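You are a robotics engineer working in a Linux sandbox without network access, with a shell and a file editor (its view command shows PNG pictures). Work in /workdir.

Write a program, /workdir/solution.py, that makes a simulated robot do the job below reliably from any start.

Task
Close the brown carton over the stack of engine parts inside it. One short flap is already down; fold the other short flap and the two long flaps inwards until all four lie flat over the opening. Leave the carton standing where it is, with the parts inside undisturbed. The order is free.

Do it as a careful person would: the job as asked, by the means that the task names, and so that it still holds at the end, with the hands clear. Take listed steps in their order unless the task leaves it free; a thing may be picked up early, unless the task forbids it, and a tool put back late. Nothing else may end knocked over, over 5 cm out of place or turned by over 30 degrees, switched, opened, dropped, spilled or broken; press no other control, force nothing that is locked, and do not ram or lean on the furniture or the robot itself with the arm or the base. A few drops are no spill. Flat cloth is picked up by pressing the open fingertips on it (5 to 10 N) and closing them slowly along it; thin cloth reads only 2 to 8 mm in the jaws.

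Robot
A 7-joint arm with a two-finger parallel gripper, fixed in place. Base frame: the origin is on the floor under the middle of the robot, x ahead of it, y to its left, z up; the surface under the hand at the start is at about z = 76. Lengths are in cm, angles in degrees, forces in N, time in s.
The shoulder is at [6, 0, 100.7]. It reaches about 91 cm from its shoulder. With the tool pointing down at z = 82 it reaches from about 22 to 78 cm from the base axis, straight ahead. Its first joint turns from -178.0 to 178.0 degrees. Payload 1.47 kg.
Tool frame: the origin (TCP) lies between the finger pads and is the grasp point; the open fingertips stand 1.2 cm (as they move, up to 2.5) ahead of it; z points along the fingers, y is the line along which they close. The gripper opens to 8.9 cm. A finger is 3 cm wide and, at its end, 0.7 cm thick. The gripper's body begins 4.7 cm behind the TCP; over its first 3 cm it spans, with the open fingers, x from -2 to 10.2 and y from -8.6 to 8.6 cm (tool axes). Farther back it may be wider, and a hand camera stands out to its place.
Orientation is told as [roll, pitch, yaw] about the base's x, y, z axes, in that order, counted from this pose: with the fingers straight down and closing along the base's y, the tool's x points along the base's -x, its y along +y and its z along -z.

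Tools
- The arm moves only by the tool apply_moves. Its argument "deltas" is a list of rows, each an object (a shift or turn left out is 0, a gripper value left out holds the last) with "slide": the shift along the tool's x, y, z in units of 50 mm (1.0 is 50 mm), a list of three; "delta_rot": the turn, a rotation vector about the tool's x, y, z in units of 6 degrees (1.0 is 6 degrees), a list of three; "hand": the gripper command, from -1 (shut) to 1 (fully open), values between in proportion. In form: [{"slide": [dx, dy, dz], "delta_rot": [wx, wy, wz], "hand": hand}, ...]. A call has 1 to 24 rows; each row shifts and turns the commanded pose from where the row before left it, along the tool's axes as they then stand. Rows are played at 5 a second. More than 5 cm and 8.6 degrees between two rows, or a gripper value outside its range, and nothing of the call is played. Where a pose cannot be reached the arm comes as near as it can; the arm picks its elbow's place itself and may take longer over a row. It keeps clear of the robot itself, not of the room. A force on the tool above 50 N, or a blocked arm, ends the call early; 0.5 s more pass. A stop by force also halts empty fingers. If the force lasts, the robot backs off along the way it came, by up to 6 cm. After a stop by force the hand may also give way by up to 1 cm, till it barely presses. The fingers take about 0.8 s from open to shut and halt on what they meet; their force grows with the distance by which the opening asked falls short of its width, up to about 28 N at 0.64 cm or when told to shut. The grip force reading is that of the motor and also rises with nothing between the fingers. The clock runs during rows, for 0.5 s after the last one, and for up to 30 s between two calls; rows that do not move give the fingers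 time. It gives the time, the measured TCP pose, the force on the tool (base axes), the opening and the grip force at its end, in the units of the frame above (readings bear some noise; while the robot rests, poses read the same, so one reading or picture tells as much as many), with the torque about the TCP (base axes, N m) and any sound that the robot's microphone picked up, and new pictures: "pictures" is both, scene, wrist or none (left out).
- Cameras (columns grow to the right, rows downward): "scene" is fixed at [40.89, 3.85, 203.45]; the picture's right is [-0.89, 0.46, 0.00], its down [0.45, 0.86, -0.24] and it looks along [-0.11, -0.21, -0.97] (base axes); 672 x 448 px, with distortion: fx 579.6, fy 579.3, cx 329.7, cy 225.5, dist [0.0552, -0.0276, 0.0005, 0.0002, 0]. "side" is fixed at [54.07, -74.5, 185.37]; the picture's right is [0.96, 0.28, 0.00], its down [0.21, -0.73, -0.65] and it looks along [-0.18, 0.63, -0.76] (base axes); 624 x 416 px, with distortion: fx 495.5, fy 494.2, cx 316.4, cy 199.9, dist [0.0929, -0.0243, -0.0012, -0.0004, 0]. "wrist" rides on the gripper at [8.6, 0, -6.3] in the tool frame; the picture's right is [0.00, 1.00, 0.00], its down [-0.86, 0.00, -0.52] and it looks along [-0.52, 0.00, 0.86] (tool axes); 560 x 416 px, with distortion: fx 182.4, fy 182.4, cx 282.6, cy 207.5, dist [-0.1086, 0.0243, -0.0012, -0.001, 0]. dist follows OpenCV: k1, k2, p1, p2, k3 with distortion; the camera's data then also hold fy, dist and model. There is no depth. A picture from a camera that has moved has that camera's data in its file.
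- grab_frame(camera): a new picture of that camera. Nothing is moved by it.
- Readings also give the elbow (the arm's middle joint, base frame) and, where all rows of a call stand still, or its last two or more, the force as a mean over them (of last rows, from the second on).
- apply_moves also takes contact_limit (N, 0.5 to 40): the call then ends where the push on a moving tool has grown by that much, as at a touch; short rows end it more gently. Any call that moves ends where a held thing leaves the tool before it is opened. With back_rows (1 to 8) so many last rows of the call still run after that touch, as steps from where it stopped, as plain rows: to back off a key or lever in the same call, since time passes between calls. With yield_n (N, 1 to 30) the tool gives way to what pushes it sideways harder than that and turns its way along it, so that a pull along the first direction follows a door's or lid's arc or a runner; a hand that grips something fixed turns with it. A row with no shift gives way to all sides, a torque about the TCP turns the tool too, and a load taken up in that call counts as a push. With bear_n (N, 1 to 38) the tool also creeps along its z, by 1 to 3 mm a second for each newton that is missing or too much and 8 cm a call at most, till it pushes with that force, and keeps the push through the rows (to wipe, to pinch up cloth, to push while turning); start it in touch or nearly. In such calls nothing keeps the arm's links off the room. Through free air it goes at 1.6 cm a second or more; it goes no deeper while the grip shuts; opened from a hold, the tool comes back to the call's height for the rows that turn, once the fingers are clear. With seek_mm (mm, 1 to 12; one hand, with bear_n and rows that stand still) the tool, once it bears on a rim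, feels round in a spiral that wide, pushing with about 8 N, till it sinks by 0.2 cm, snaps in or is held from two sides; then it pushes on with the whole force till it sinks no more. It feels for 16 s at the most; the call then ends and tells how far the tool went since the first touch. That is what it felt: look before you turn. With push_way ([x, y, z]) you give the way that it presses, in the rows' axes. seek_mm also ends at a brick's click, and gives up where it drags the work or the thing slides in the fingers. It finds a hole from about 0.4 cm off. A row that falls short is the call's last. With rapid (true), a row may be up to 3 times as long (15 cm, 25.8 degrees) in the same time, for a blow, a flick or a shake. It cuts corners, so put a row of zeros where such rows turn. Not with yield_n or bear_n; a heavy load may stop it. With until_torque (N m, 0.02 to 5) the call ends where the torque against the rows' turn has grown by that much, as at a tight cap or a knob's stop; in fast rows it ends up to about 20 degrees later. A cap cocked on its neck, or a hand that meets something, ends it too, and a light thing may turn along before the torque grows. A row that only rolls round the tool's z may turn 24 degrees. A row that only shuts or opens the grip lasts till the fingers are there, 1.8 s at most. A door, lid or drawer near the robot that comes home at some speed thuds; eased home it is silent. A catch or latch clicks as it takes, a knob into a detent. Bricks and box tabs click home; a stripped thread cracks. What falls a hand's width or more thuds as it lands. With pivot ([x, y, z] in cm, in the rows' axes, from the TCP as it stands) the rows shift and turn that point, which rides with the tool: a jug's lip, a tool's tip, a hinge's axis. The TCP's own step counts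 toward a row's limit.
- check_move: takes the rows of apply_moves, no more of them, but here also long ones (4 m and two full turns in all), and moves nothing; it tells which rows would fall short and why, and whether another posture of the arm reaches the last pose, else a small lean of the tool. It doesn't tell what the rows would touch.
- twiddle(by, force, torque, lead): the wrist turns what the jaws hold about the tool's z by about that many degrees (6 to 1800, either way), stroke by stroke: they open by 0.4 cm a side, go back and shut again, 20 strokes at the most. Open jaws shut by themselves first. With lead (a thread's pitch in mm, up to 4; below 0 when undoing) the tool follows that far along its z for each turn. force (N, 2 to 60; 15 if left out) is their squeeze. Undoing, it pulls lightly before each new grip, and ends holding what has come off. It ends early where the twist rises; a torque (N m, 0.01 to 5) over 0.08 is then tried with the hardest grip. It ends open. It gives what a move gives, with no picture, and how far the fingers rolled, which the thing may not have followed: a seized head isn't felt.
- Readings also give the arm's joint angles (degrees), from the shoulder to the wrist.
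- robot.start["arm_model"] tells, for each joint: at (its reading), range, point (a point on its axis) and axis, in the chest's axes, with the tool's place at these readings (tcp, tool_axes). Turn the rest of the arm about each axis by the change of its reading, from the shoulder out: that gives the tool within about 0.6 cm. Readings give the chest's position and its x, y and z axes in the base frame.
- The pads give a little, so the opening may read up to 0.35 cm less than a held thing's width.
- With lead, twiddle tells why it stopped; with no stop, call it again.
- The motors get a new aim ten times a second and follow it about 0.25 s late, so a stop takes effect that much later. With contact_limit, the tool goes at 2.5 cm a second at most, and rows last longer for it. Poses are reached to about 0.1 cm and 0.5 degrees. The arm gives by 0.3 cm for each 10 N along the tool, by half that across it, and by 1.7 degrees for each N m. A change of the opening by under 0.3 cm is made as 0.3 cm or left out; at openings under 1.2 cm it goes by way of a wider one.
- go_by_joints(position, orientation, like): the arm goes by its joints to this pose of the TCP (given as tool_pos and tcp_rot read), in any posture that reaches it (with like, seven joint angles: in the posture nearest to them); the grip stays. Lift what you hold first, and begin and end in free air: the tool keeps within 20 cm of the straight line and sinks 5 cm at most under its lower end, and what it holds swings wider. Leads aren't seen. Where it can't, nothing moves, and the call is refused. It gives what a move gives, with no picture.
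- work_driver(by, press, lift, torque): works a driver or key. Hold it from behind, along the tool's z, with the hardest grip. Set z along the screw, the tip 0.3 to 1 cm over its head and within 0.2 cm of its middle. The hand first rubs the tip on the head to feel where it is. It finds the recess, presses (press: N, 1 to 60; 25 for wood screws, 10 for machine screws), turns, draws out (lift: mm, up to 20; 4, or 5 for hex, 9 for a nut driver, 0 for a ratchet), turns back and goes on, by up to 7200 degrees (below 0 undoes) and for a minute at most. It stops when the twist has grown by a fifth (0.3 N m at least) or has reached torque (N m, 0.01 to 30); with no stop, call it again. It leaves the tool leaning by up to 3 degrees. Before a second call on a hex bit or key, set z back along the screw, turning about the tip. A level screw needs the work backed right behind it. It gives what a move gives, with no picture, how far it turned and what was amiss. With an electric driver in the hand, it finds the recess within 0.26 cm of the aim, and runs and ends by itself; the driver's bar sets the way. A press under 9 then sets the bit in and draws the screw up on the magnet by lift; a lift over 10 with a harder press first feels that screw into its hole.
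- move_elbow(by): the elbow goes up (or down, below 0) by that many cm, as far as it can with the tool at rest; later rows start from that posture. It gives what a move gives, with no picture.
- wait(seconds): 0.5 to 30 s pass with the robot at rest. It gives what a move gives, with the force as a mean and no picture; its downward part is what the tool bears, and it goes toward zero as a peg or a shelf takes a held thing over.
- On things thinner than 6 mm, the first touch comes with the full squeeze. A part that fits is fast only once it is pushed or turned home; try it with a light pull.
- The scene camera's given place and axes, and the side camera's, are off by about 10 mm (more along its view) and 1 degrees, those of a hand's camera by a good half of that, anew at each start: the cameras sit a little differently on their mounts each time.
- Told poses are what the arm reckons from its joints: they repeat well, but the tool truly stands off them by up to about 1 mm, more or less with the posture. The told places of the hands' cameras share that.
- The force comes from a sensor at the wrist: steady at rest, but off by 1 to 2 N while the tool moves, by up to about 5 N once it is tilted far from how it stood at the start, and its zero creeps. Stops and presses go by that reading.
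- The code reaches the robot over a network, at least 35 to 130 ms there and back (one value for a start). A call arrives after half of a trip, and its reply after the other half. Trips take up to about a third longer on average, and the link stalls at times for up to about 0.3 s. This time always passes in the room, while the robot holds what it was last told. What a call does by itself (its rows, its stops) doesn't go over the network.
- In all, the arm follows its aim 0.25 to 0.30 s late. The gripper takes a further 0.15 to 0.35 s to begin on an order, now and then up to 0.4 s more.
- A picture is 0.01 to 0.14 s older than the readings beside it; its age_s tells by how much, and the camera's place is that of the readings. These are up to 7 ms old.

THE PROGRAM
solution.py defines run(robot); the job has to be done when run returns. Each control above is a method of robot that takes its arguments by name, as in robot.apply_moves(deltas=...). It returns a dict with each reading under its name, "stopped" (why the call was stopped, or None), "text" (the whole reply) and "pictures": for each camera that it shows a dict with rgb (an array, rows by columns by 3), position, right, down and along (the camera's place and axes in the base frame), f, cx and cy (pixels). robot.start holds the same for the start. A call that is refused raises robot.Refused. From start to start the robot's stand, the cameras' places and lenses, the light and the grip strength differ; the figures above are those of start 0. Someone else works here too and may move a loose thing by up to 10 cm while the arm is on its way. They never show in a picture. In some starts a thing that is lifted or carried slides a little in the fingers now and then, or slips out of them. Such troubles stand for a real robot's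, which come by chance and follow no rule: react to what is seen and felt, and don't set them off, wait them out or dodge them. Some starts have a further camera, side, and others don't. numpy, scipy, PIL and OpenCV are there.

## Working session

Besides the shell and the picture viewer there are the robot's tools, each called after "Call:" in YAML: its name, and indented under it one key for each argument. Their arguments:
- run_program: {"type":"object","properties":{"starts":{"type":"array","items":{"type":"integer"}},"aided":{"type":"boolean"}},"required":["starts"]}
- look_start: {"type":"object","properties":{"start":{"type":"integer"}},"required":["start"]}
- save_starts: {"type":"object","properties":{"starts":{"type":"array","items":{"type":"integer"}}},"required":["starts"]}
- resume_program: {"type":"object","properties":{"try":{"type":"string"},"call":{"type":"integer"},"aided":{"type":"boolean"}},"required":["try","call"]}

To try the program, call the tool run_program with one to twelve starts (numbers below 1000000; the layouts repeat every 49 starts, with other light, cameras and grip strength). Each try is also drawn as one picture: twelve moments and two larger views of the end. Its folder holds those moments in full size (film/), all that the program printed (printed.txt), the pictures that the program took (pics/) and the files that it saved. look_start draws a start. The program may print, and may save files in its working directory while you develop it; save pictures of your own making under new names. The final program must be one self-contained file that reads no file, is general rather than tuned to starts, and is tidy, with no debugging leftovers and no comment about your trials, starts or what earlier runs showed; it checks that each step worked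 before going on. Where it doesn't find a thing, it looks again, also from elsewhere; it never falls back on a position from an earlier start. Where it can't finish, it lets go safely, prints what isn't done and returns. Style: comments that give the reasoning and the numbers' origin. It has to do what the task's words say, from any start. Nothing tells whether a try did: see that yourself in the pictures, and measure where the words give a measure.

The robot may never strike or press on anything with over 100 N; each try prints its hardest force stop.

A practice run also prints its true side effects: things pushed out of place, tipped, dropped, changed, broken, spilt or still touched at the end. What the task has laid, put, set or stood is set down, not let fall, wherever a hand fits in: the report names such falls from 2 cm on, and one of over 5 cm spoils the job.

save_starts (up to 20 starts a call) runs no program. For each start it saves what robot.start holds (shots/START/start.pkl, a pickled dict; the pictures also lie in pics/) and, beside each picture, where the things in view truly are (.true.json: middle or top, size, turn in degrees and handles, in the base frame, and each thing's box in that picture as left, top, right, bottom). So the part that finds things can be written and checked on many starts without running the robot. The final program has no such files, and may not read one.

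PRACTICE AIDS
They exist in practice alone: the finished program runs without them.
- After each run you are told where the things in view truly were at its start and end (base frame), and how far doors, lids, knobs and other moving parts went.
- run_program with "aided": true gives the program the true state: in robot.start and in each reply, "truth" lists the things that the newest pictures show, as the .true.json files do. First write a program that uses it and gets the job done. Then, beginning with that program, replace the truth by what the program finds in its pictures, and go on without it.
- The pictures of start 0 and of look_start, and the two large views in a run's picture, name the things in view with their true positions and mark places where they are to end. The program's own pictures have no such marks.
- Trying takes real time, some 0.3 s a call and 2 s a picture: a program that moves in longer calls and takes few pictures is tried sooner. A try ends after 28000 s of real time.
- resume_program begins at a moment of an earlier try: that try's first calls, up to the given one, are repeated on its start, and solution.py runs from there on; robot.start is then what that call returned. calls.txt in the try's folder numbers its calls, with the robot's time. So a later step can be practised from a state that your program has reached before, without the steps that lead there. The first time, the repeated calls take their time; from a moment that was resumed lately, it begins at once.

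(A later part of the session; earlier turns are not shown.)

View /workdir/m.png

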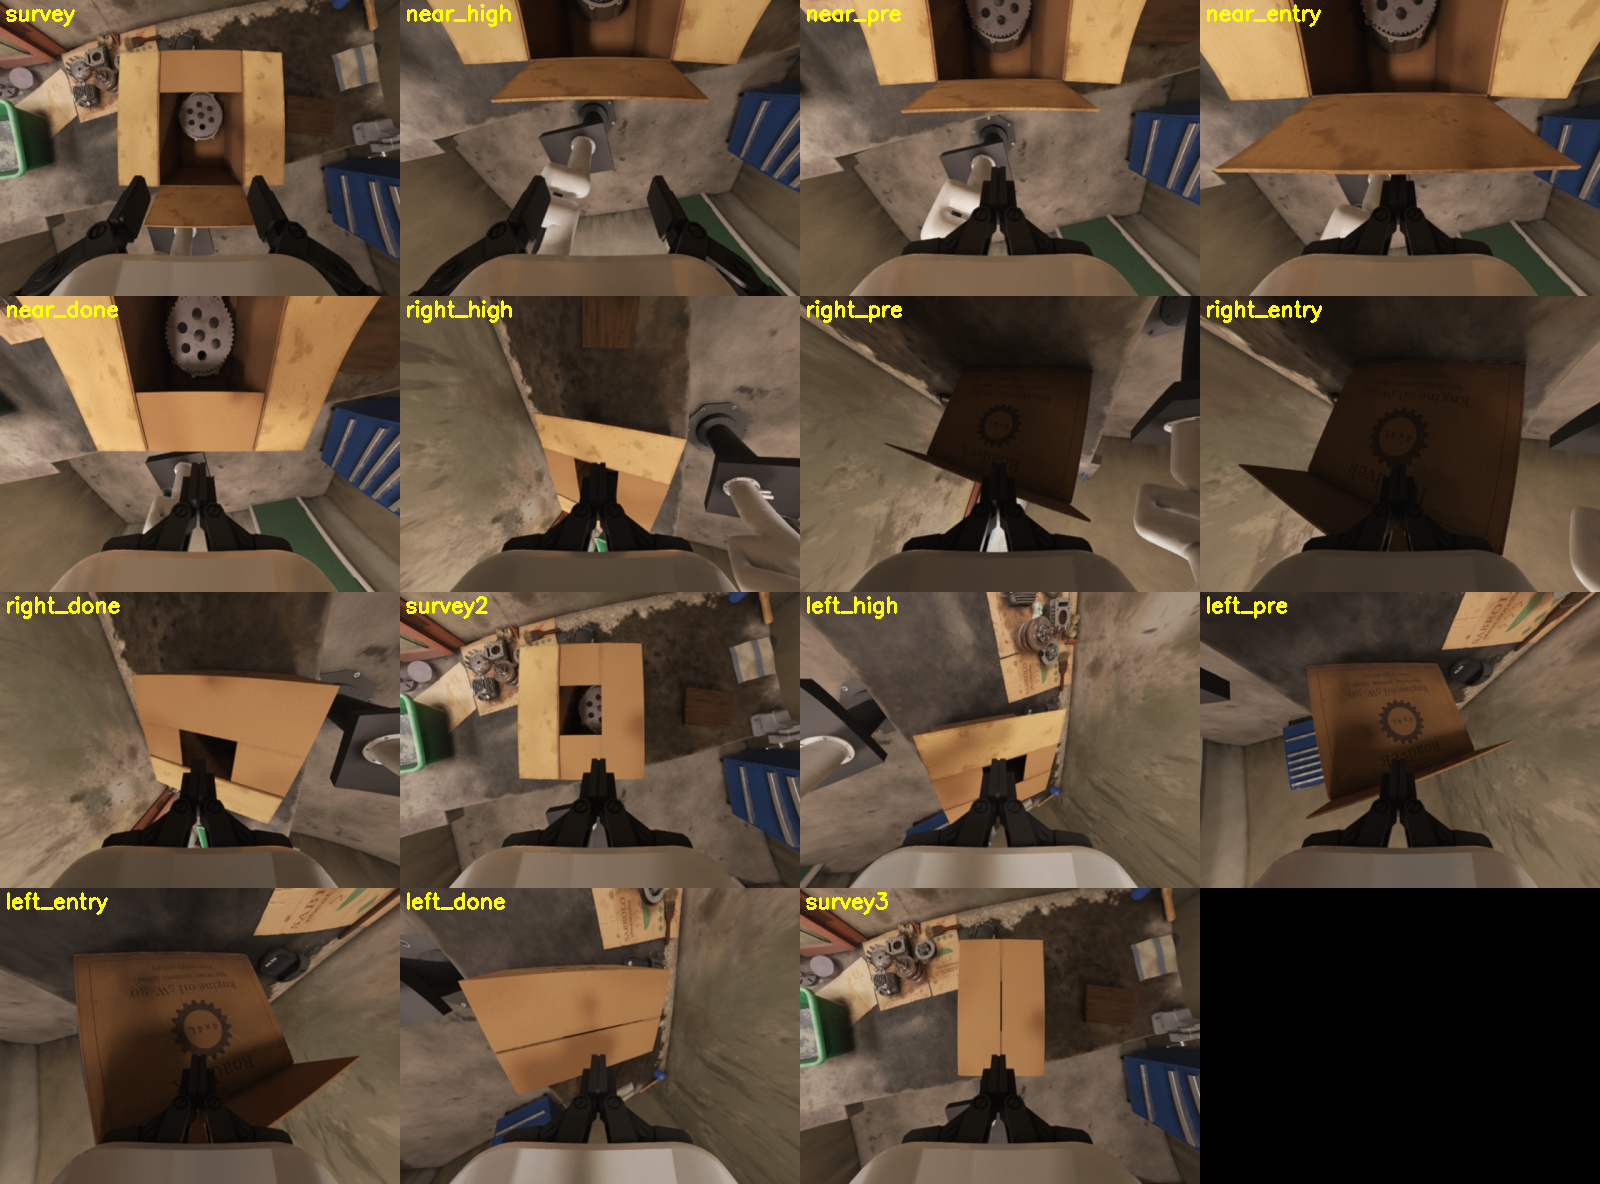

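Call:
run_program:
  starts: [0,1,3,4,5,13,21,37]
  aided: true

```text
start 0: the program ran to its end; ended at 101 s after 80 calls; force stops 0; side effects: none; picture: runs/008_start0/film.png
truly, at the start (base frame, cm): left carton flap middle [32.4, -17.0, 114.1], turned to 110.0 degrees (shut 0.0, open 200.0); back carton flap middle [58.1, -4.2, 108.4], turned to 180.3 degrees (shut 0.0, open 200.0); front carton flap middle [49.9, -39.8, 108.4], turned to 180.3 degrees (shut 0.0, open 200.0)
truly, at the end (base frame, cm): left carton flap middle [40.7, -19.0, 108.1], turned to -0.0 degrees (shut 0.0, open 200.0); back carton flap middle [55.4, -15.9, 108.5], turned to -0.0 degrees (shut 0.0, open 200.0); front carton flap middle [52.6, -28.1, 108.5], turned to -0.0 degrees (shut 0.0, open 200.0); right carton flap middle [67.2, -25.1, 108.1], turned to -0.0 degrees (shut 0.0, open 200.0)
truly, parts that move: left carton flap turns from 0 (shut) to 200 (open) degrees: 110 at the start, -0 to 110 on the way, -0 at the end; back carton flap turns from 0 (shut) to 200 (open) degrees: 180.3 at the start, -0 to 180.9 on the way, -0 at the end; front carton flap turns from 0 (shut) to 200 (open) degrees: 180.3 at the start, -0 to 180.5 on the way, -0 at the end; right carton flap turns from 0 (shut) to 200 (open) degrees: -0 at the start, -0 to -0 on the way, -0 at the end; main bearing ring turns from 0 (shut) to 360 (open) degrees: 0 at the start, 0 to 0 on the way, 0 at the end; connecting rod turns from 0 (shut) to 360 (open) degrees: 0 at the start, 0 to 0 on the way, 0 at the end
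.9, 31.2, 91.1, 4.3, 82.5, -74.5] E [2.01, 5.5, 129.69] {'left': -0.0, 'back': 180.9, 'front': -0.0, 'right': -0.0}
left_pre 73.2 [50.35, 10.37, 107.45] [25.0, -45.0, -103.2] F [-0.8, 0.0, -0.3] J [-53.9, -11.0, 84.5, 111.1, -38.7, 82.2, -48.0] E [7.2, 7.19, 129.61] {'left': -0.0, 'back': 180.9, 'front': -0.0, 'oil': ([54.0, -22.0, 92.2], -13.0), 'right': -0.0}
left_entry 77.7 [52.64, 2.79, 102.95] [25.0, -45.0, -103.2] F [-0.3, 0.0, -0.3] J [-51.6, -10.0, 72.8, 121.0, -43.9, 69.6, -47.6] E [7.69, 5.9, 129.81] {'left': -0.0, 'back': 180.9, 'front': -0.0, 'oil': ([54.0, -22.0, 92.2], -13.0), 'right': -0.0}
left_up 86.7 [50.69, -5.01, 119.48] [24.8, -5.4, -103.4] F [-0.1, 0.3, 0.0] J [-32.6, -24.0, 22.9, 109.6, 2.8, 68.0, -87.8] E [0.8, 5.81, 129.4] {'left': -0.0, 'back': 99.2, 'front': -0.0, 'right': -0.0, 'oil': ([54.0, -22.0, 92.2], -13.0)}
left low 93.0 [48.39, -15.43, 113.15] [25.3, -0.1, -103.3] F [-0.1, -0.2, 0.7] J [-33.8, -24.7, 9.8, 122.5, 10.1, 57.2, -104.3] E [0.21, 4.9, 129.5] {'left': -0.0, 'back': 13.4, 'front': -0.0, 'right': -0.0, 'oil': ([54.0, -22.0, 92.2], -13.0)}
STOP stopped in row 13: the force on the tool changed by as much as was asked; the commanded pose now lies on the row's line, as far along as the tool got
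left press 96.2 [48.31, -15.46, 111.07] [25.3, -0.1, -103.3] F [0.0, -0.1, 0.9] J [-33.2, -25.0, 9.6, 126.1, 10.3, 53.9, -104.6] E [0.11, 4.92, 129.4] {'left': -0.0, 'back': -0.0, 'front': -0.0, 'right': -0.0, 'oil': ([54.0, -22.0, 92.2], -13.0)}
t: 96.2
tool_pos: [48.31, -15.46, 111.07]
tcp_rot: [25.3, -0.1, -103.3]
force: [0.0, -0.1, 0.9]
moment: [0.05, 0.02, 0.03]
width: 0.0
finger_force: 21.6
joint angles: [-33.2, -25.0, 9.6, 126.1, 10.3, 53.9, -104.6]
elbow: [0.11, 4.92, 129.4]
joints allow a turn about the tool's z of: [320.0, -80.0]
chest position: [0.01, -0.01, 100.7]
chest axes: [[1.0, 0.0, 0.0], [0.0, 1.0, 0.0], [0.0, 0.0, 1.0]]
stopped in row 13: the force on the tool changed by as much as was asked; the commanded pose now lies on the row's line, as far along as the tool got
left_done 97.6 [48.35, -15.56, 125.91] [25.2, -0.1, -103.3] F [0.0, -0.3, -0.2] J [-32.3, -18.1, 7.6, 95.5, 7.2, 77.7, -101.3] E [2.89, 2.79, 130.2] {'left': -0.0, 'back': -0.0, 'front': -0.0, 'right': -0.0, 'oil': ([54.0, -22.0, 92.2], -13.0)}
survey3 100.8 [42.01, -19.23, 134.86] [-0.4, 29.9, 166.8] F [0.2, -0.2, 0.1] J [-47.8, -19.0, 8.4, 81.3, 15.7, 90.2, -22.2] E [3.5, 4.01, 130.1] {'left': -0.0, 'back': -0.0, 'front': -0.0, 'right': -0.0}

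start 1: the program ran to its end; ended at 97 s after 80 calls; force stops 0; side effects: none; picture: runs/008_start1/film.png
truly, at the start (base frame, cm): left carton flap middle [33.7, -12.3, 114.4], turned to 97.7 degrees (shut 0.0, open 200.0); back carton flap middle [58.1, 0.8, 108.4], turned to 180.4 degrees (shut 0.0, open 200.0); front carton flap middle [49.9, -34.8, 108.4], turned to 180.4 degrees (shut 0.0, open 200.0)
truly, at the end (base frame, cm): left carton flap middle [40.7, -13.9, 108.1], turned to -0.0 degrees (shut 0.0, open 200.0); back carton flap middle [55.4, -10.9, 108.5], turned to -0.0 degrees (shut 0.0, open 200.0); front carton flap middle [52.6, -23.1, 108.5], turned to -0.0 degrees (shut 0.0, open 200.0); right carton flap middle [67.3, -20.1, 108.1], turned to -0.0 degrees (shut 0.0, open 200.0)
truly, parts that move: left carton flap turns from 0 (shut) to 200 (open) degrees: 97.7 at the start, -0 to 97.7 on the way, -0 at the end; back carton flap turns from 0 (shut) to 200 (open) degrees: 180.4 at the start, -0 to 180.9 on the way, -0 at the end; front carton flap turns from 0 (shut) to 200 (open) degrees: 180.4 at the start, -0 to 180.6 on the way, -0 at the end; right carton flap turns from 0 (shut) to 200 (open) degrees: -0 at the start, -0 to -0 on the way, -0 at the end; main bearing ring turns from 0 (shut) to 360 (open) degrees: 0 at the start, 0 to 0 on the way, 0 at the end; connecting rod turns from 0 (shut) to 360 (open) degrees: 0 at the start, 0 to 0 on the way, 0 at the end
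3, -4.19, 130.19] {'left': -0.0, 'back': 180.9, 'front': -0.0, 'right': -0.0}
left_pre 68.6 [50.5, 15.48, 107.45] [24.9, -44.9, -103.4] F [-1.2, 0.3, 0.0] J [58.9, 6.7, -18.5, 101.8, -44.0, 92.8, -40.6] E [11.71, 6.32, 129.21] {'left': -0.0, 'back': 180.9, 'front': -0.0, 'oil': ([54.0, -17.0, 92.2], -13.0), 'right': -0.0}
left_entry 73.1 [52.56, 7.89, 102.78] [24.9, -44.9, -103.0] F [-0.7, 0.3, -0.3] J [53.2, 2.3, -22.0, 114.6, -48.9, 80.5, -40.1] E [11.22, 3.61, 129.8] {'left': -0.0, 'back': 180.9, 'front': -0.0, 'oil': ([54.0, -17.0, 92.2], -13.0), 'right': -0.0}
left_up 82.0 [50.74, -0.02, 119.45] [25.0, -5.2, -103.2] F [-0.3, 0.5, -1.1] J [54.9, -27.4, -34.3, 107.3, -33.7, 78.1, -54.8] E [2.88, -9.58, 128.71] {'left': -0.0, 'back': 98.9, 'front': -0.0, 'right': -0.0, 'oil': ([54.0, -17.0, 92.2], -13.0)}
left low 88.2 [48.37, -10.42, 113.31] [25.0, -0.2, -103.2] F [-0.3, 0.2, -0.6] J [48.6, -42.0, -42.3, 122.0, -38.8, 69.4, -61.0] E [-2.39, -14.9, 125.09] {'left': -0.0, 'back': 14.3, 'front': -0.0, 'right': -0.0, 'oil': ([54.0, -17.0, 92.2], -13.0)}
STOP stopped in row 14: the force on the tool changed by as much as was asked; the commanded pose now lies on the row's line, as far along as the tool got
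left press 91.7 [48.37, -10.47, 111.09] [25.0, -0.2, -103.2] F [-0.3, 0.0, 0.7] J [47.6, -42.5, -43.4, 125.7, -39.9, 66.2, -60.3] E [-2.8, -14.99, 124.91] {'left': -0.0, 'back': -0.0, 'front': -0.0, 'right': -0.0, 'oil': ([54.0, -17.0, 92.2], -13.0)}
t: 91.7
tool_pos: [48.37, -10.47, 111.09]
tcp_rot: [25.0, -0.2, -103.2]
force: [-0.3, 0.0, 0.7]
moment: [-0.04, -0.04, -0.02]
width: 0.0
finger_force: 21.8
joint angles: [47.6, -42.5, -43.4, 125.7, -39.9, 66.2, -60.3]
elbow: [-2.8, -14.99, 124.91]
joints allow a turn about the tool's z of: [310.0, -130.0]
chest position: [0.0, 0.01, 100.71]
chest axes: [[1.0, 0.0, 0.0], [0.0, 1.0, 0.0], [0.0, 0.0, 1.0]]
heard: thud
stopped in row 14: the force on the tool changed by as much as was asked; the commanded pose now lies on the row's line, as far along as the tool got
left_done 93.2 [48.31, -10.42, 126.09] [25.0, -0.2, -103.2] F [-0.1, 0.4, -0.6] J [52.4, -32.4, -39.9, 95.9, -31.0, 85.7, -68.1] E [1.2, -11.81, 127.61] {'left': -0.0, 'back': -0.0, 'front': -0.0, 'right': -0.0, 'oil': ([54.0, -17.0, 92.2], -13.0)}
survey3 96.6 [42.04, -14.23, 134.77] [-0.2, 30.1, 166.7] F [-0.6, 0.0, -0.5] J [29.5, -30.0, -28.0, 85.2, -20.5, 91.0, 8.4] E [-2.01, -7.4, 128.39] {'left': -0.0, 'back': -0.0, 'front': -0.0, 'right': -0.0}

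start 3: the program ran to its end; ended at 100 s after 80 calls; force stops 0; side effects: none; picture: runs/008_start3/film.png
truly, at the start (base frame, cm): left carton flap middle [42.4, -12.0, 114.1], turned to 110.0 degrees (shut 0.0, open 200.0); back carton flap middle [68.1, 0.8, 108.4], turned to 180.3 degrees (shut 0.0, open 200.0); front carton flap middle [59.9, -34.8, 108.4], turned to 180.3 degrees (shut 0.0, open 200.0)
truly, at the end (base frame, cm): left carton flap middle [50.7, -14.0, 108.1], turned to -0.0 degrees (shut 0.0, open 200.0); back carton flap middle [65.4, -10.9, 108.5], turned to -0.0 degrees (shut 0.0, open 200.0); front carton flap middle [62.6, -23.1, 108.5], turned to -0.0 degrees (shut 0.0, open 200.0); right carton flap middle [77.3, -20.1, 108.1], turned to -0.0 degrees (shut 0.0, open 200.0)
truly, parts that move: left carton flap turns from 0 (shut) to 200 (open) degrees: 110 at the start, -0 to 110 on the way, -0 at the end; back carton flap turns from 0 (shut) to 200 (open) degrees: 180.3 at the start, -0 to 180.9 on the way, -0 at the end; front carton flap turns from 0 (shut) to 200 (open) degrees: 180.3 at the start, -0 to 180.5 on the way, -0 at the end; right carton flap turns from 0 (shut) to 200 (open) degrees: -0 at the start, -0 to -0 on the way, -0 at the end; main bearing ring turns from 0 (shut) to 360 (open) degrees: 0 at the start, 0 to 0 on the way, 0 at the end; connecting rod turns from 0 (shut) to 360 (open) degrees: 0 at the start, 0 to 0 on the way, 0 at the end
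.8, 11.3, 85.6, -73.5] E [12.89, 8.61, 128.4] {'left': -0.0, 'back': 180.9, 'front': -0.0, 'right': -0.0}
left_pre 71.3 [60.5, 15.47, 107.49] [24.8, -44.9, -103.0] F [0.1, 0.1, 0.4] J [84.7, 45.8, -77.8, 84.6, -5.3, 76.9, -71.8] E [13.1, 21.19, 120.31] {'left': -0.0, 'back': 180.9, 'front': -0.0, 'oil': ([64.0, -17.0, 92.2], -13.0), 'right': -0.0}
left_entry 75.9 [62.62, 7.85, 102.86] [25.1, -45.2, -103.2] F [0.0, -0.1, 0.3] J [82.4, 45.0, -78.2, 97.1, -6.7, 62.8, -72.3] E [13.91, 20.59, 120.71] {'left': -0.0, 'back': 180.9, 'front': -0.0, 'oil': ([64.0, -17.0, 92.2], -13.0), 'right': -0.0}
left_up 84.9 [60.64, -0.07, 119.47] [25.1, -4.9, -103.5] F [0.4, 0.2, 0.3] J [100.0, 12.9, -105.4, 90.9, 3.9, 68.4, -81.5] E [10.1, 5.9, 129.59] {'left': -0.0, 'back': 98.3, 'front': -0.0, 'right': -0.0, 'oil': ([64.0, -17.0, 92.2], -13.0)}
left low 91.2 [58.3, -10.48, 113.26] [25.1, -0.3, -103.1] F [0.0, -0.2, 0.3] J [106.6, 15.8, -125.3, 107.5, 17.0, 57.1, -100.0] E [8.71, 6.1, 129.71] {'left': -0.0, 'back': 13.9, 'front': -0.0, 'right': -0.0, 'oil': ([64.0, -17.0, 92.2], -13.0)}
STOP stopped in row 14: the force on the tool changed by as much as was asked; the commanded pose now lies on the row's line, as far along as the tool got
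left press 94.5 [58.32, -10.49, 111.07] [25.2, -0.3, -103.1] F [0.2, -0.2, 1.4] J [106.3, 16.2, -124.5, 111.1, 17.9, 53.7, -100.8] E [8.69, 6.3, 129.7] {'left': -0.0, 'back': -0.0, 'front': -0.0, 'right': -0.0, 'oil': ([64.0, -17.0, 92.2], -13.0)}
t: 94.5
tool_pos: [58.32, -10.49, 111.07]
tcp_rot: [25.2, -0.3, -103.1]
force: [0.2, -0.2, 1.4]
moment: [0.02, 0.05, 0.02]
width: 0.0
finger_force: 20.7
joint angles: [106.3, 16.2, -124.5, 111.1, 17.9, 53.7, -100.8]
elbow: [8.69, 6.3, 129.7]
joints allow a turn about the tool's z of: [300.0, -80.0]
chest position: [-0.01, 0.0, 100.7]
chest axes: [[1.0, 0.0, 0.0], [0.0, 1.0, 0.0], [0.0, 0.0, 1.0]]
heard: thud
stopped in row 14: the force on the tool changed by as much as was asked; the commanded pose now lies on the row's line, as far along as the tool got
left_done 96.0 [58.42, -10.63, 126.07] [25.0, -0.2, -103.1] F [0.4, -0.3, 0.4] J [98.0, 4.2, -113.1, 78.7, 4.2, 77.9, -91.1] E [10.8, 0.8, 130.09] {'left': -0.0, 'back': -0.0, 'front': -0.0, 'right': -0.0, 'oil': ([64.0, -17.0, 92.2], -13.0)}
survey3 99.3 [51.97, -14.12, 134.74] [-0.1, 30.0, 166.6] F [0.4, -0.3, 0.0] J [87.6, 15.1, -124.8, 70.1, 23.0, 89.2, -15.9] E [10.51, 4.59, 129.81] {'left': -0.0, 'back': -0.0, 'front': -0.0, 'right': -0.0}

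start 4: the program ran to its end; ended at 102 s after 79 calls; force stops 0; side effects: none; picture: runs/008_start4/film.png
truly, at the start (base frame, cm): left carton flap middle [37.4, -7.0, 114.1], turned to 110.0 degrees (shut 0.0, open 200.0); back carton flap middle [63.1, 5.8, 108.4], turned to 180.3 degrees (shut 0.0, open 200.0); front carton flap middle [54.9, -29.8, 108.4], turned to 180.3 degrees (shut 0.0, open 200.0)
truly, at the end (base frame, cm): left carton flap middle [45.7, -9.0, 108.1], turned to -0.0 degrees (shut 0.0, open 200.0); back carton flap middle [60.4, -5.9, 108.5], turned to -0.0 degrees (shut 0.0, open 200.0); front carton flap middle [57.6, -18.1, 108.5], turned to -0.0 degrees (shut 0.0, open 200.0); right carton flap middle [72.3, -15.1, 108.1], turned to -0.0 degrees (shut 0.0, open 200.0)
truly, parts that move: left carton flap turns from 0 (shut) to 200 (open) degrees: 110 at the start, -0 to 110 on the way, -0 at the end; back carton flap turns from 0 (shut) to 200 (open) degrees: 180.3 at the start, -0 to 180.9 on the way, -0 at the end; front carton flap turns from 0 (shut) to 200 (open) degrees: 180.3 at the start, -0 to 180.5 on the way, -0 at the end; right carton flap turns from 0 (shut) to 200 (open) degrees: -0 at the start, -0 to -0 on the way, -0 at the end; main bearing ring turns from 0 (shut) to 360 (open) degrees: 0 at the start, 0 to 0 on the way, 0 at the end; connecting rod turns from 0 (shut) to 360 (open) degrees: 0 at the start, 0 to 0 on the way, 0 at the end
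 0.6] J [-0.2, -0.6, 25.9, 73.8, -15.2, 86.9, -52.8] E [10.39, 2.29, 130.0] {'left': -0.0, 'back': 180.9, 'front': -0.0, 'right': -0.0}
left_pre 72.7 [55.39, 20.4, 107.6] [24.8, -45.0, -103.1] F [-0.7, -0.1, 0.1] J [17.3, 23.5, 33.5, 81.9, -55.8, 105.0, -37.5] E [20.18, 7.4, 125.81] {'left': -0.0, 'back': 180.9, 'front': -0.0, 'oil': ([59.0, -12.0, 92.2], -13.0), 'right': -0.0}
left_entry 77.5 [57.6, 12.85, 102.9] [24.8, -44.9, -103.1] F [-0.4, 0.1, 0.1] J [7.8, 17.5, 30.5, 96.8, -55.3, 90.7, -37.5] E [18.58, 4.41, 127.31] {'left': -0.0, 'back': 180.9, 'front': -0.0, 'oil': ([59.0, -12.0, 92.2], -13.0), 'right': -0.0}
left_up 86.7 [55.74, 4.92, 119.44] [25.0, -5.4, -103.4] F [0.2, -0.2, 0.1] J [-6.6, -10.7, 16.3, 98.7, -12.0, 70.7, -65.9] E [5.73, 1.5, 130.37] {'left': -0.0, 'back': 98.8, 'front': -0.0, 'right': -0.0, 'oil': ([59.0, -12.0, 92.2], -13.0)}
left low 93.3 [53.24, -5.37, 113.23] [25.2, 0.2, -103.3] F [0.3, -0.3, 0.3] J [-12.1, -19.6, 5.9, 118.5, -1.1, 56.0, -82.4] E [1.31, 1.6, 130.1] {'left': -0.0, 'back': 13.9, 'front': -0.0, 'right': -0.0, 'oil': ([59.0, -12.0, 92.2], -13.0)}
STOP stopped in row 14: the force on the tool changed by as much as was asked; the commanded pose now lies on the row's line, as far along as the tool got
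left press 96.7 [53.27, -5.37, 111.06] [25.2, 0.1, -103.3] F [0.3, -0.2, 1.2] J [-11.9, -19.6, 5.8, 122.0, -1.3, 52.5, -82.2] E [1.29, 1.51, 130.12] {'left': -0.0, 'back': -0.0, 'front': -0.0, 'right': -0.0, 'oil': ([59.0, -12.0, 92.2], -13.0)}
t: 96.7
tool_pos: [53.27, -5.37, 111.06]
tcp_rot: [25.2, 0.1, -103.3]
force: [0.3, -0.2, 1.2]
moment: [0.04, 0.03, 0.01]
width: 0.0
finger_force: 22.7
joint angles: [-11.9, -19.6, 5.8, 122.0, -1.3, 52.5, -82.2]
elbow: [1.29, 1.51, 130.12]
joints allow a turn about the tool's z of: [300.0, -100.0]
chest position: [-0.01, 0.01, 100.71]
chest axes: [[1.0, 0.0, 0.0], [0.0, 1.0, 0.0], [0.0, 0.0, 1.0]]
stopped in row 14: the force on the tool changed by as much as was asked; the commanded pose now lies on the row's line, as far along as the tool got
left_done 98.1 [53.3, -5.37, 125.96] [25.1, 0.2, -103.3] F [0.6, -0.2, -0.1] J [-11.2, -13.2, 5.1, 91.2, -1.8, 77.1, -82.6] E [4.51, 0.8, 130.38] {'left': -0.0, 'back': -0.0, 'front': -0.0, 'right': -0.0, 'oil': ([59.0, -12.0, 92.2], -13.0)}
survey3 101.7 [47.09, -9.24, 134.84] [0.3, 30.1, 167.0] F [0.1, 0.1, 0.1] J [-23.6, -18.2, 7.4, 81.5, 3.5, 86.4, -2.2] E [2.39, 2.3, 130.21] {'left': -0.0, 'back': -0.0, 'front': -0.0, 'right': -0.0}

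start 5: the program ran to its end; ended at 96 s after 79 calls; force stops 0; side effects: none; picture: runs/008_start5/film.png
truly, at the start (base frame, cm): left carton flap middle [37.4, -12.0, 114.1], turned to 110.0 degrees (shut 0.0, open 200.0); back carton flap middle [63.1, 0.8, 108.4], turned to 180.3 degrees (shut 0.0, open 200.0); front carton flap middle [54.9, -34.8, 108.4], turned to 180.3 degrees (shut 0.0, open 200.0)
truly, at the end (base frame, cm): left carton flap middle [45.7, -13.9, 108.1], turned to -0.0 degrees (shut 0.0, open 200.0); back carton flap middle [60.4, -10.9, 108.5], turned to -0.0 degrees (shut 0.0, open 200.0); front carton flap middle [57.6, -23.1, 108.5], turned to -0.0 degrees (shut 0.0, open 200.0); right carton flap middle [72.2, -20.1, 108.1], turned to -0.0 degrees (shut 0.0, open 200.0)
truly, parts that move: left carton flap turns from 0 (shut) to 200 (open) degrees: 110 at the start, -0 to 110 on the way, -0 at the end; back carton flap turns from 0 (shut) to 200 (open) degrees: 180.3 at the start, -0 to 180.9 on the way, -0 at the end; front carton flap turns from 0 (shut) to 200 (open) degrees: 180.3 at the start, -0 to 180.5 on the way, -0 at the end; right carton flap turns from 0 (shut) to 200 (open) degrees: -0 at the start, -0 to -0 on the way, -0 at the end; main bearing ring turns from 0 (shut) to 360 (open) degrees: 0 at the start, 0 to 0 on the way, 0 at the end; connecting rod turns from 0 (shut) to 360 (open) degrees: 0 at the start, 0 to 0 on the way, 0 at the end
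, -5.0, 27.8, 78.6, -10.0, 84.2, -60.2] E [8.51, 2.02, 130.29] {'left': -0.0, 'back': 180.9, 'front': -0.0, 'right': -0.0}
left_pre 67.3 [55.46, 15.37, 107.57] [25.2, -45.0, -103.4] F [-0.1, 0.0, 0.5] J [6.2, 16.7, 38.1, 91.9, -55.2, 99.0, -38.9] E [17.99, 4.6, 127.61] {'left': -0.0, 'back': 180.9, 'front': -0.0, 'oil': ([59.0, -17.0, 92.2], -13.0), 'right': -0.0}
left_entry 71.8 [57.61, 7.72, 102.89] [25.3, -45.0, -103.5] F [-0.2, 0.0, 0.6] J [-2.1, 12.1, 33.9, 104.4, -55.9, 84.6, -39.6] E [16.49, 2.49, 128.4] {'left': -0.0, 'back': 180.9, 'front': -0.0, 'oil': ([59.0, -17.0, 92.2], -13.0), 'right': -0.0}
left_up 80.9 [55.84, -0.06, 119.53] [24.6, -5.1, -103.1] F [0.3, 0.2, 0.1] J [-19.1, -12.3, 20.6, 100.1, -6.8, 68.9, -74.9] E [5.19, 2.21, 130.4] {'left': -0.0, 'back': 99.3, 'front': -0.0, 'right': -0.0, 'oil': ([59.0, -17.0, 92.2], -13.0)}
left low 87.1 [53.35, -10.44, 113.23] [25.1, -0.2, -103.1] F [0.2, 0.1, 0.4] J [-21.0, -17.9, 7.5, 116.9, 2.7, 55.7, -91.3] E [2.51, 2.09, 130.21] {'left': -0.0, 'back': 13.4, 'front': -0.0, 'right': -0.0, 'oil': ([59.0, -17.0, 92.2], -13.0)}
STOP stopped in row 13: the force on the tool changed by as much as was asked; the commanded pose now lies on the row's line, as far along as the tool got
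left press 90.8 [53.33, -10.44, 111.17] [25.1, -0.2, -103.1] F [0.1, 0.1, 1.2] J [-20.7, -18.0, 7.3, 120.4, 2.6, 52.4, -91.4] E [2.41, 2.1, 130.21] {'left': -0.0, 'back': -0.0, 'front': -0.0, 'right': -0.0, 'oil': ([59.0, -17.0, 92.2], -13.0)}
t: 90.8
tool_pos: [53.33, -10.44, 111.17]
tcp_rot: [25.1, -0.2, -103.1]
force: [0.1, 0.1, 1.2]
moment: [-0.01, 0.03, -0.03]
width: 0.0
finger_force: 18.5
joint angles: [-20.7, -18.0, 7.3, 120.4, 2.6, 52.4, -91.4]
elbow: [2.41, 2.1, 130.21]
joints allow a turn about the tool's z of: [310.0, -90.0]
chest position: [0.0, 0.01, 100.7]
chest axes: [[1.0, 0.0, 0.0], [0.0, 1.0, 0.0], [0.0, 0.0, 1.0]]
heard: thud
stopped in row 13: the force on the tool changed by as much as was asked; the commanded pose now lies on the row's line, as far along as the tool got
left_done 92.2 [53.34, -10.41, 126.13] [25.0, -0.2, -103.1] F [0.5, 0.4, 0.2] J [-19.8, -11.6, 6.3, 89.3, 1.2, 77.2, -90.3] E [5.51, 0.81, 130.5] {'left': -0.0, 'back': -0.0, 'front': -0.0, 'right': -0.0, 'oil': ([59.0, -17.0, 92.2], -13.0)}
survey3 95.4 [47.03, -14.25, 134.75] [0.0, 29.9, 166.7] F [0.3, 0.0, 0.1] J [-30.8, -15.5, 6.6, 79.2, 7.0, 86.7, -9.2] E [3.89, 2.02, 130.31] {'left': -0.0, 'back': -0.0, 'front': -0.0, 'right': -0.0}

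start 13: the program ran to its end; ended at 99 s after 80 calls; force stops 0; side effects: none; picture: runs/008_start13/film.png
truly, at the start (base frame, cm): left carton flap middle [33.7, -12.3, 114.4], turned to 97.7 degrees (shut 0.0, open 200.0); back carton flap middle [58.1, 0.8, 108.4], turned to 180.4 degrees (shut 0.0, open 200.0); front carton flap middle [49.9, -34.8, 108.4], turned to 180.4 degrees (shut 0.0, open 200.0)
truly, at the end (base frame, cm): left carton flap middle [40.7, -13.9, 108.1], turned to -0.0 degrees (shut 0.0, open 200.0); back carton flap middle [55.4, -10.9, 108.5], turned to -0.0 degrees (shut 0.0, open 200.0); front carton flap middle [52.6, -23.1, 108.5], turned to -0.0 degrees (shut 0.0, open 200.0); right carton flap middle [67.2, -20.1, 108.1], turned to -0.0 degrees (shut 0.0, open 200.0)
truly, parts that move: left carton flap turns from 0 (shut) to 200 (open) degrees: 97.7 at the start, -0 to 97.7 on the way, -0 at the end; back carton flap turns from 0 (shut) to 200 (open) degrees: 180.4 at the start, -0 to 180.9 on the way, -0 at the end; front carton flap turns from 0 (shut) to 200 (open) degrees: 180.4 at the start, -0 to 180.6 on the way, -0 at the end; right carton flap turns from 0 (shut) to 200 (open) degrees: -0 at the start, -0 to -0 on the way, -0 at the end; main bearing ring turns from 0 (shut) to 360 (open) degrees: 0 at the start, 0 to 0 on the way, 0 at the end; connecting rod turns from 0 (shut) to 360 (open) degrees: 0 at the start, 0 to 0 on the way, 0 at the end
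, 87.6, -50.6] E [5.79, -3.32, 130.29] {'left': -0.0, 'back': 180.9, 'front': -0.0, 'right': -0.0}
left_pre 70.5 [50.57, 15.36, 107.59] [25.4, -44.9, -103.5] F [0.4, 1.2, 0.1] J [52.0, 6.1, -11.1, 102.1, -45.0, 93.0, -40.1] E [11.89, 5.92, 129.29] {'left': -0.0, 'back': 180.9, 'front': -0.0, 'oil': ([54.0, -17.0, 92.2], -13.0), 'right': -0.0}
left_entry 75.0 [52.48, 7.81, 102.73] [24.5, -44.9, -102.9] F [0.8, 1.1, 0.0] J [46.2, 2.2, -15.0, 114.6, -48.9, 80.8, -40.0] E [11.31, 3.52, 129.8] {'left': -0.0, 'back': 180.9, 'front': -0.0, 'oil': ([54.0, -17.0, 92.2], -13.0), 'right': -0.0}
left_up 84.1 [50.69, 0.04, 119.49] [25.2, -5.3, -103.2] F [0.6, 0.3, -0.1] J [46.8, -25.5, -29.1, 108.0, -30.1, 75.9, -57.3] E [2.09, -7.91, 129.08] {'left': -0.0, 'back': 99.5, 'front': -0.0, 'right': -0.0, 'oil': ([54.0, -17.0, 92.2], -13.0)}
left low 90.7 [48.27, -10.48, 113.21] [25.3, -0.1, -103.2] F [0.6, 0.4, 0.0] J [41.4, -38.7, -39.0, 123.1, -33.7, 65.8, -64.8] E [-3.21, -12.51, 126.12] {'left': -0.0, 'back': 13.6, 'front': -0.0, 'right': -0.0, 'oil': ([54.0, -17.0, 92.2], -13.0)}
STOP stopped in row 13: the force on the tool changed by as much as was asked; the commanded pose now lies on the row's line, as far along as the tool got
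left press 93.9 [48.26, -10.45, 111.09] [25.3, 0.0, -103.2] F [0.0, 0.0, 1.0] J [40.6, -39.2, -39.8, 126.7, -34.7, 62.6, -64.1] E [-3.49, -12.6, 126.0] {'left': -0.0, 'back': -0.0, 'front': -0.0, 'right': -0.0, 'oil': ([54.0, -17.0, 92.2], -13.0)}
t: 93.9
tool_pos: [48.26, -10.45, 111.09]
tcp_rot: [25.3, 0.0, -103.2]
force: [0.0, 0.0, 1.0]
moment: [-0.01, 0.05, 0.0]
width: 0.0
finger_force: 22.7
joint angles: [40.6, -39.2, -39.8, 126.7, -34.7, 62.6, -64.1]
elbow: [-3.49, -12.6, 126.0]
joints allow a turn about the tool's z of: [310.0, -130.0]
chest position: [-0.0, 0.01, 100.71]
chest axes: [[1.0, 0.0, 0.0], [0.0, 1.0, 0.0], [0.0, 0.0, 1.0]]
heard: thud
stopped in row 13: the force on the tool changed by as much as was asked; the commanded pose now lies on the row's line, as far along as the tool got
left_done 95.4 [48.3, -10.39, 126.09] [25.0, 0.0, -103.2] F [0.6, 0.3, 0.0] J [45.4, -29.7, -37.1, 96.4, -26.5, 83.5, -71.1] E [0.62, -10.0, 128.2] {'left': -0.0, 'back': -0.0, 'front': -0.0, 'right': -0.0, 'oil': ([54.0, -17.0, 92.2], -13.0)}
survey3 98.7 [42.01, -14.2, 134.78] [0.1, 30.1, 166.8] F [0.3, 0.5, 0.5] J [22.3, -28.4, -25.0, 85.6, -16.7, 89.8, 5.6] E [-2.21, -5.78, 128.68] {'left': -0.0, 'back': -0.0, 'front': -0.0, 'right': -0.0}

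start 21: the program ran to its end; ended at 101 s after 80 calls; force stops 0; side effects: none; picture: runs/008_start21/film.png
truly, at the start (base frame, cm): left carton flap middle [42.4, -12.0, 114.1], turned to 110.0 degrees (shut 0.0, open 200.0); back carton flap middle [68.1, 0.8, 108.4], turned to 180.3 degrees (shut 0.0, open 200.0); front carton flap middle [59.9, -34.8, 108.4], turned to 180.3 degrees (shut 0.0, open 200.0)
truly, at the end (base frame, cm): left carton flap middle [50.7, -14.0, 108.1], turned to -0.0 degrees (shut 0.0, open 200.0); back carton flap middle [65.4, -10.9, 108.5], turned to -0.0 degrees (shut 0.0, open 200.0); front carton flap middle [62.6, -23.1, 108.5], turned to -0.0 degrees (shut 0.0, open 200.0); right carton flap middle [77.2, -20.1, 108.1], turned to -0.0 degrees (shut 0.0, open 200.0)
truly, parts that move: left carton flap turns from 0 (shut) to 200 (open) degrees: 110 at the start, -0 to 110 on the way, -0 at the end; back carton flap turns from 0 (shut) to 200 (open) degrees: 180.3 at the start, -0 to 180.9 on the way, -0 at the end; front carton flap turns from 0 (shut) to 200 (open) degrees: 180.3 at the start, -0 to 180.5 on the way, -0 at the end; right carton flap turns from 0 (shut) to 200 (open) degrees: -0 at the start, -0 to -0 on the way, -0 at the end; main bearing ring turns from 0 (shut) to 360 (open) degrees: 0 at the start, 0 to 0 on the way, 0 at the end; connecting rod turns from 0 (shut) to 360 (open) degrees: 0 at the start, 0 to 0 on the way, 0 at the end
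, 10.5, 85.7, -73.2] E [12.9, 8.21, 128.5] {'left': -0.0, 'back': 180.9, 'front': -0.0, 'right': -0.0}
left_pre 71.9 [60.44, 15.32, 107.63] [25.2, -44.9, -103.6] F [0.2, -0.1, -0.1] J [84.6, 44.6, -76.7, 84.8, -7.0, 76.9, -70.6] E [13.11, 20.89, 120.7] {'left': -0.0, 'back': 180.9, 'front': -0.0, 'oil': ([64.0, -17.0, 92.2], -13.0), 'right': -0.0}
left_entry 76.5 [62.67, 7.83, 102.82] [25.0, -45.3, -103.2] F [-0.4, 0.2, -0.2] J [81.9, 43.7, -76.9, 97.0, -8.5, 63.0, -71.2] E [14.0, 20.19, 121.1] {'left': -0.0, 'back': 180.9, 'front': -0.0, 'oil': ([64.0, -17.0, 92.2], -13.0), 'right': -0.0}
left_up 85.6 [60.76, -0.11, 119.4] [24.8, -5.2, -103.1] F [0.1, 0.2, -0.3] J [100.4, 11.2, -104.7, 90.5, 1.7, 68.6, -80.6] E [10.19, 5.22, 129.7] {'left': -0.0, 'back': 99.1, 'front': -0.0, 'right': -0.0, 'oil': ([64.0, -17.0, 92.2], -13.0)}
left low 92.0 [58.23, -10.43, 113.28] [25.1, 0.2, -103.2] F [-0.1, 0.0, -0.2] J [107.1, 15.8, -126.0, 107.6, 17.3, 57.3, -100.0] E [8.61, 6.09, 129.7] {'left': -0.0, 'back': 14.7, 'front': -0.0, 'right': -0.0, 'oil': ([64.0, -17.0, 92.2], -13.0)}
STOP stopped in row 15: the force on the tool changed by as much as was asked; the commanded pose now lies on the row's line, as far along as the tool got
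left press 95.5 [58.33, -10.37, 111.01] [25.1, 0.2, -103.2] F [-0.1, -0.2, 1.1] J [106.8, 16.0, -124.8, 111.2, 18.1, 53.7, -100.5] E [8.6, 6.2, 129.7] {'left': -0.0, 'back': -0.0, 'front': -0.0, 'right': -0.0, 'oil': ([64.0, -17.0, 92.2], -13.0)}
t: 95.5
tool_pos: [58.33, -10.37, 111.01]
tcp_rot: [25.1, 0.2, -103.2]
force: [-0.1, -0.2, 1.1]
moment: [0.03, -0.02, 0.01]
width: 0.0
finger_force: 19.5
joint angles: [106.8, 16.0, -124.8, 111.2, 18.1, 53.7, -100.5]
elbow: [8.6, 6.2, 129.7]
joints allow a turn about the tool's z of: [300.0, -80.0]
chest position: [0.01, -0.0, 100.7]
chest axes: [[1.0, 0.0, 0.0], [0.0, 1.0, 0.0], [0.0, 0.0, 1.0]]
heard: thud
stopped in row 15: the force on the tool changed by as much as was asked; the commanded pose now lies on the row's line, as far along as the tool got
left_done 97.7 [58.3, -10.39, 125.9] [25.1, 0.1, -103.2] F [-0.1, -0.2, 0.1] J [102.1, 5.0, -117.5, 79.9, 5.3, 77.3, -91.3] E [10.5, 1.11, 130.09] {'left': -0.0, 'back': -0.0, 'front': -0.0, 'right': -0.0, 'oil': ([64.0, -17.0, 92.2], -13.0)}
survey3 101.1 [52.05, -14.15, 134.78] [-0.1, 30.0, 166.5] F [0.0, 0.4, -0.1] J [89.3, 14.1, -125.1, 69.9, 21.5, 88.9, -15.0] E [10.32, 4.2, 129.92] {'left': -0.0, 'back': -0.0, 'front': -0.0, 'right': -0.0}

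start 37: the program ran to its end; ended at 96 s after 79 calls; force stops 0; side effects: none; picture: runs/008_start37/film.png
truly, at the start (base frame, cm): left carton flap middle [37.4, -7.0, 114.1], turned to 110.0 degrees (shut 0.0, open 200.0); back carton flap middle [63.1, 5.8, 108.4], turned to 180.3 degrees (shut 0.0, open 200.0); front carton flap middle [54.9, -29.8, 108.4], turned to 180.3 degrees (shut 0.0, open 200.0)
truly, at the end (base frame, cm): left carton flap middle [45.7, -9.0, 108.1], turned to -0.0 degrees (shut 0.0, open 200.0); back carton flap middle [60.4, -5.9, 108.5], turned to -0.0 degrees (shut 0.0, open 200.0); front carton flap middle [57.6, -18.1, 108.5], turned to -0.0 degrees (shut 0.0, open 200.0); right carton flap middle [72.3, -15.1, 108.1], turned to -0.0 degrees (shut 0.0, open 200.0)
truly, parts that move: left carton flap turns from 0 (shut) to 200 (open) degrees: 110 at the start, -0 to 110 on the way, -0 at the end; back carton flap turns from 0 (shut) to 200 (open) degrees: 180.3 at the start, -0 to 180.9 on the way, -0 at the end; front carton flap turns from 0 (shut) to 200 (open) degrees: 180.3 at the start, -0 to 180.5 on the way, -0 at the end; right carton flap turns from 0 (shut) to 200 (open) degrees: -0 at the start, -0 to -0 on the way, -0 at the end; main bearing ring turns from 0 (shut) to 360 (open) degrees: 0 at the start, 0 to 0 on the way, 0 at the end; connecting rod turns from 0 (shut) to 360 (open) degrees: 0 at the start, 0 to 0 on the way, 0 at the end
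.3, -0.6, 52.7, 73.5, -14.7, 86.9, -53.1] E [10.49, 2.4, 130.01] {'left': -0.0, 'back': 180.9, 'front': -0.0, 'right': -0.0}
left_pre 68.1 [55.46, 20.34, 107.64] [25.0, -45.2, -103.0] F [-0.5, -0.1, 0.0] J [5.0, 28.8, 52.5, 81.2, -63.8, 111.1, -34.7] E [22.5, 5.59, 124.8] {'left': -0.0, 'back': 180.9, 'front': -0.0, 'oil': ([59.0, -12.0, 92.2], -13.0), 'right': -0.0}
left_entry 72.6 [57.62, 12.8, 102.76] [24.9, -45.2, -103.5] F [-0.3, 0.0, -0.2] J [-9.2, 23.6, 53.1, 95.9, -62.9, 97.8, -33.9] E [21.1, 1.8, 126.3] {'left': -0.0, 'back': 180.9, 'front': -0.0, 'oil': ([59.0, -12.0, 92.2], -13.0), 'right': -0.0}
left_up 81.7 [55.66, 4.79, 119.42] [25.4, -5.1, -103.4] F [0.1, 0.0, 0.3] J [-33.4, -14.4, 38.1, 99.7, -3.8, 69.0, -71.6] E [5.0, 4.5, 130.09] {'left': -0.0, 'back': 98.3, 'front': -0.0, 'right': -0.0, 'oil': ([59.0, -12.0, 92.2], -13.0)}
left low 87.9 [53.29, -5.37, 113.18] [24.7, 0.4, -102.9] F [-0.1, 0.0, 0.0] J [-34.7, -21.2, 24.2, 117.8, 9.2, 57.1, -90.4] E [2.2, 5.31, 129.72] {'left': -0.0, 'back': 13.5, 'front': -0.0, 'right': -0.0, 'oil': ([59.0, -12.0, 92.2], -13.0)}
STOP stopped in row 14: the force on the tool changed by as much as was asked; the commanded pose now lies on the row's line, as far along as the tool got
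left press 91.2 [53.31, -5.33, 111.09] [24.7, 0.4, -102.9] F [-0.1, -0.1, 1.1] J [-34.1, -21.3, 24.2, 121.3, 9.3, 53.7, -90.3] E [2.11, 5.18, 129.71] {'left': -0.0, 'back': -0.0, 'front': -0.0, 'right': -0.0, 'oil': ([59.0, -12.0, 92.2], -13.0)}
t: 91.2
tool_pos: [53.31, -5.33, 111.09]
tcp_rot: [24.7, 0.4, -102.9]
force: [-0.1, -0.1, 1.1]
moment: [0.0, 0.02, 0.0]
width: 0.0
finger_force: 19.2
joint angles: [-34.1, -21.3, 24.2, 121.3, 9.3, 53.7, -90.3]
elbow: [2.11, 5.18, 129.71]
joints allow a turn about the tool's z of: [300.0, -90.0]
chest position: [-0.01, -0.01, 100.69]
chest axes: [[1.0, 0.0, 0.0], [0.0, 1.0, 0.0], [0.0, 0.0, 1.0]]
heard: thud
stopped in row 14: the force on the tool changed by as much as was asked; the commanded pose now lies on the row's line, as far along as the tool got
left_done 92.6 [53.27, -5.32, 126.1] [24.6, 0.4, -102.9] F [0.1, -0.1, -0.1] J [-33.6, -14.1, 22.6, 90.3, 4.8, 78.1, -87.4] E [5.12, 3.0, 130.3] {'left': -0.0, 'back': -0.0, 'front': -0.0, 'right': -0.0, 'oil': ([59.0, -12.0, 92.2], -13.0)}
survey3 95.9 [47.05, -9.14, 134.76] [0.2, 30.0, 166.6] F [0.1, -0.3, 0.1] J [-49.0, -20.6, 23.3, 81.4, 13.6, 87.7, -8.4] E [3.8, 5.69, 129.8] {'left': -0.0, 'back': -0.0, 'front': -0.0, 'right': -0.0}
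```

```bash
cd /workdir; cat > dev/vis.py <<'E'
import copy
import cv2
import numpy as np
from scipy.optimize import least_squares
from scipy.ndimage import map_coordinates
from scipy.spatial.transform import Rotation

UP = np.array([0.0, 0.0, 1.0])
LENGTH, WIDTH = 40.0, 24.5
NEAR, FAR, RIGHT, LEFT = range(4)
DEPTH = (12.8, 12.8, 12.1, 12.1)
SPAN = (24.0, 24.0, 40.0, 40.0)
SUNK = (0.4, 0.4, 0.0, 0.0)

class Carton:
    def __init__(self, x, y, top, yaw, angles):
        self.state = np.array([x, y, top, yaw, *angles], float)
    centre = property(lambda self: self.state[:3])
    yaw = property(lambda self: self.state[3])
    angles = property(lambda self: self.state[4:])
    @property
    def ahead(self):
        return np.array([np.cos(np.radians(self.yaw)), np.sin(np.radians(self.yaw)), 0.0])
    def hinge(self, flap):
        u = self.ahead; v = np.cross(UP, u)
        out = (-u, u, -v, v)[flap]
        half = (LENGTH if flap in (NEAR, FAR) else WIDTH) / 2
        return self.centre + half * out - SUNK[flap] * UP, out
    def panel(self, flap):
        mid, out = self.hinge(flap)
        a = np.radians(self.angles[flap])
        side = np.cross(UP, out) * SPAN[flap]
        return mid - side / 2, side, DEPTH[flap] * (UP * np.sin(a) - out * np.cos(a))
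    def panels(self):
        return np.array([self.panel(f) for f in range(4)])

def with_state(s): return Carton(*s[:4], s[4:])

class View:
    def __init__(self, picture):
        self.position = np.array(picture['position'], float)
        self.axes = np.array([picture[k] for k in ('right', 'down', 'along')], float)
        self.focal = np.array([picture['f'], picture.get('fy', picture['f'])])
        self.middle = np.array([picture['cx'], picture['cy']])
        self.dist = np.array(picture.get('dist', np.zeros(5)), float)
        self.rgb=picture['rgb']
        rgb = cv2.GaussianBlur(picture['rgb'].astype(np.float32), (0, 0), 1.0)
        rgb /= np.median(rgb.reshape(-1, 3), axis=0) + 1
        chroma = rgb[..., 0] - rgb[..., 2]
        self.card = chroma / max(np.percentile(chroma, 97), 0.1)
    def project(self, points):
        p = (points - self.position) @ self.axes.T
        depth = np.maximum(p[..., 2], 1e-3)
        x, y = p[..., 0] / depth, p[..., 1] / depth
        r2 = x * x + y * y
        k1, k2, p1, p2, k3 = self.dist
        gain = 1 + r2 * (k1 + r2 * (k2 + r2 * k3))
        xd = x * gain + 2 * p1 * x * y + p2 * (r2 + 2 * x * x)
        yd = y * gain + 2 * p2 * x * y + p1 * (r2 + 2 * y * y)
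        px = np.stack([xd, yd], -1) * self.focal + self.middle
        limit = 1.6 * np.sum((self.middle / self.focal) ** 2)
        return np.where((r2 < limit)[..., None], px, -1e3)
    def sample(self, px):
        return map_coordinates(self.card, [px[..., 1], px[..., 0]], order=1, cval=np.nan)
E
cat > dev/v1.py <<'E'
import sys,pickle; sys.path.insert(0,'dev')
from vis import *
ims=[]
for s in (3,5,8,10,13,14,16,22):
    d=pickle.load(open(f'shots/{s}/start.pkl','rb')); v=View(d['pictures']['scene'])
    ims.append(cv2.resize(np.clip(v.card*200,0,255).astype(np.uint8),(400,280)))
for s in (0,1,3,4,5,13,21,37):
    d=pickle.load(open(f'runs/008_start{s}/log.pkl','rb')); L={l['tag']:l for l in d['log']}
    v=View(L['survey' if s%2 else 'survey2']['pictures']['wrist'])
    ims.append(cv2.resize(np.clip(v.card*200,0,255).astype(np.uint8),(400,280)))
cv2.imwrite('m.png',np.vstack([np.hstack(ims[i:i+4]) for i in range(0,len(ims),4)]))
E
python3 dev/v1.py
```

```text
(no output)
```

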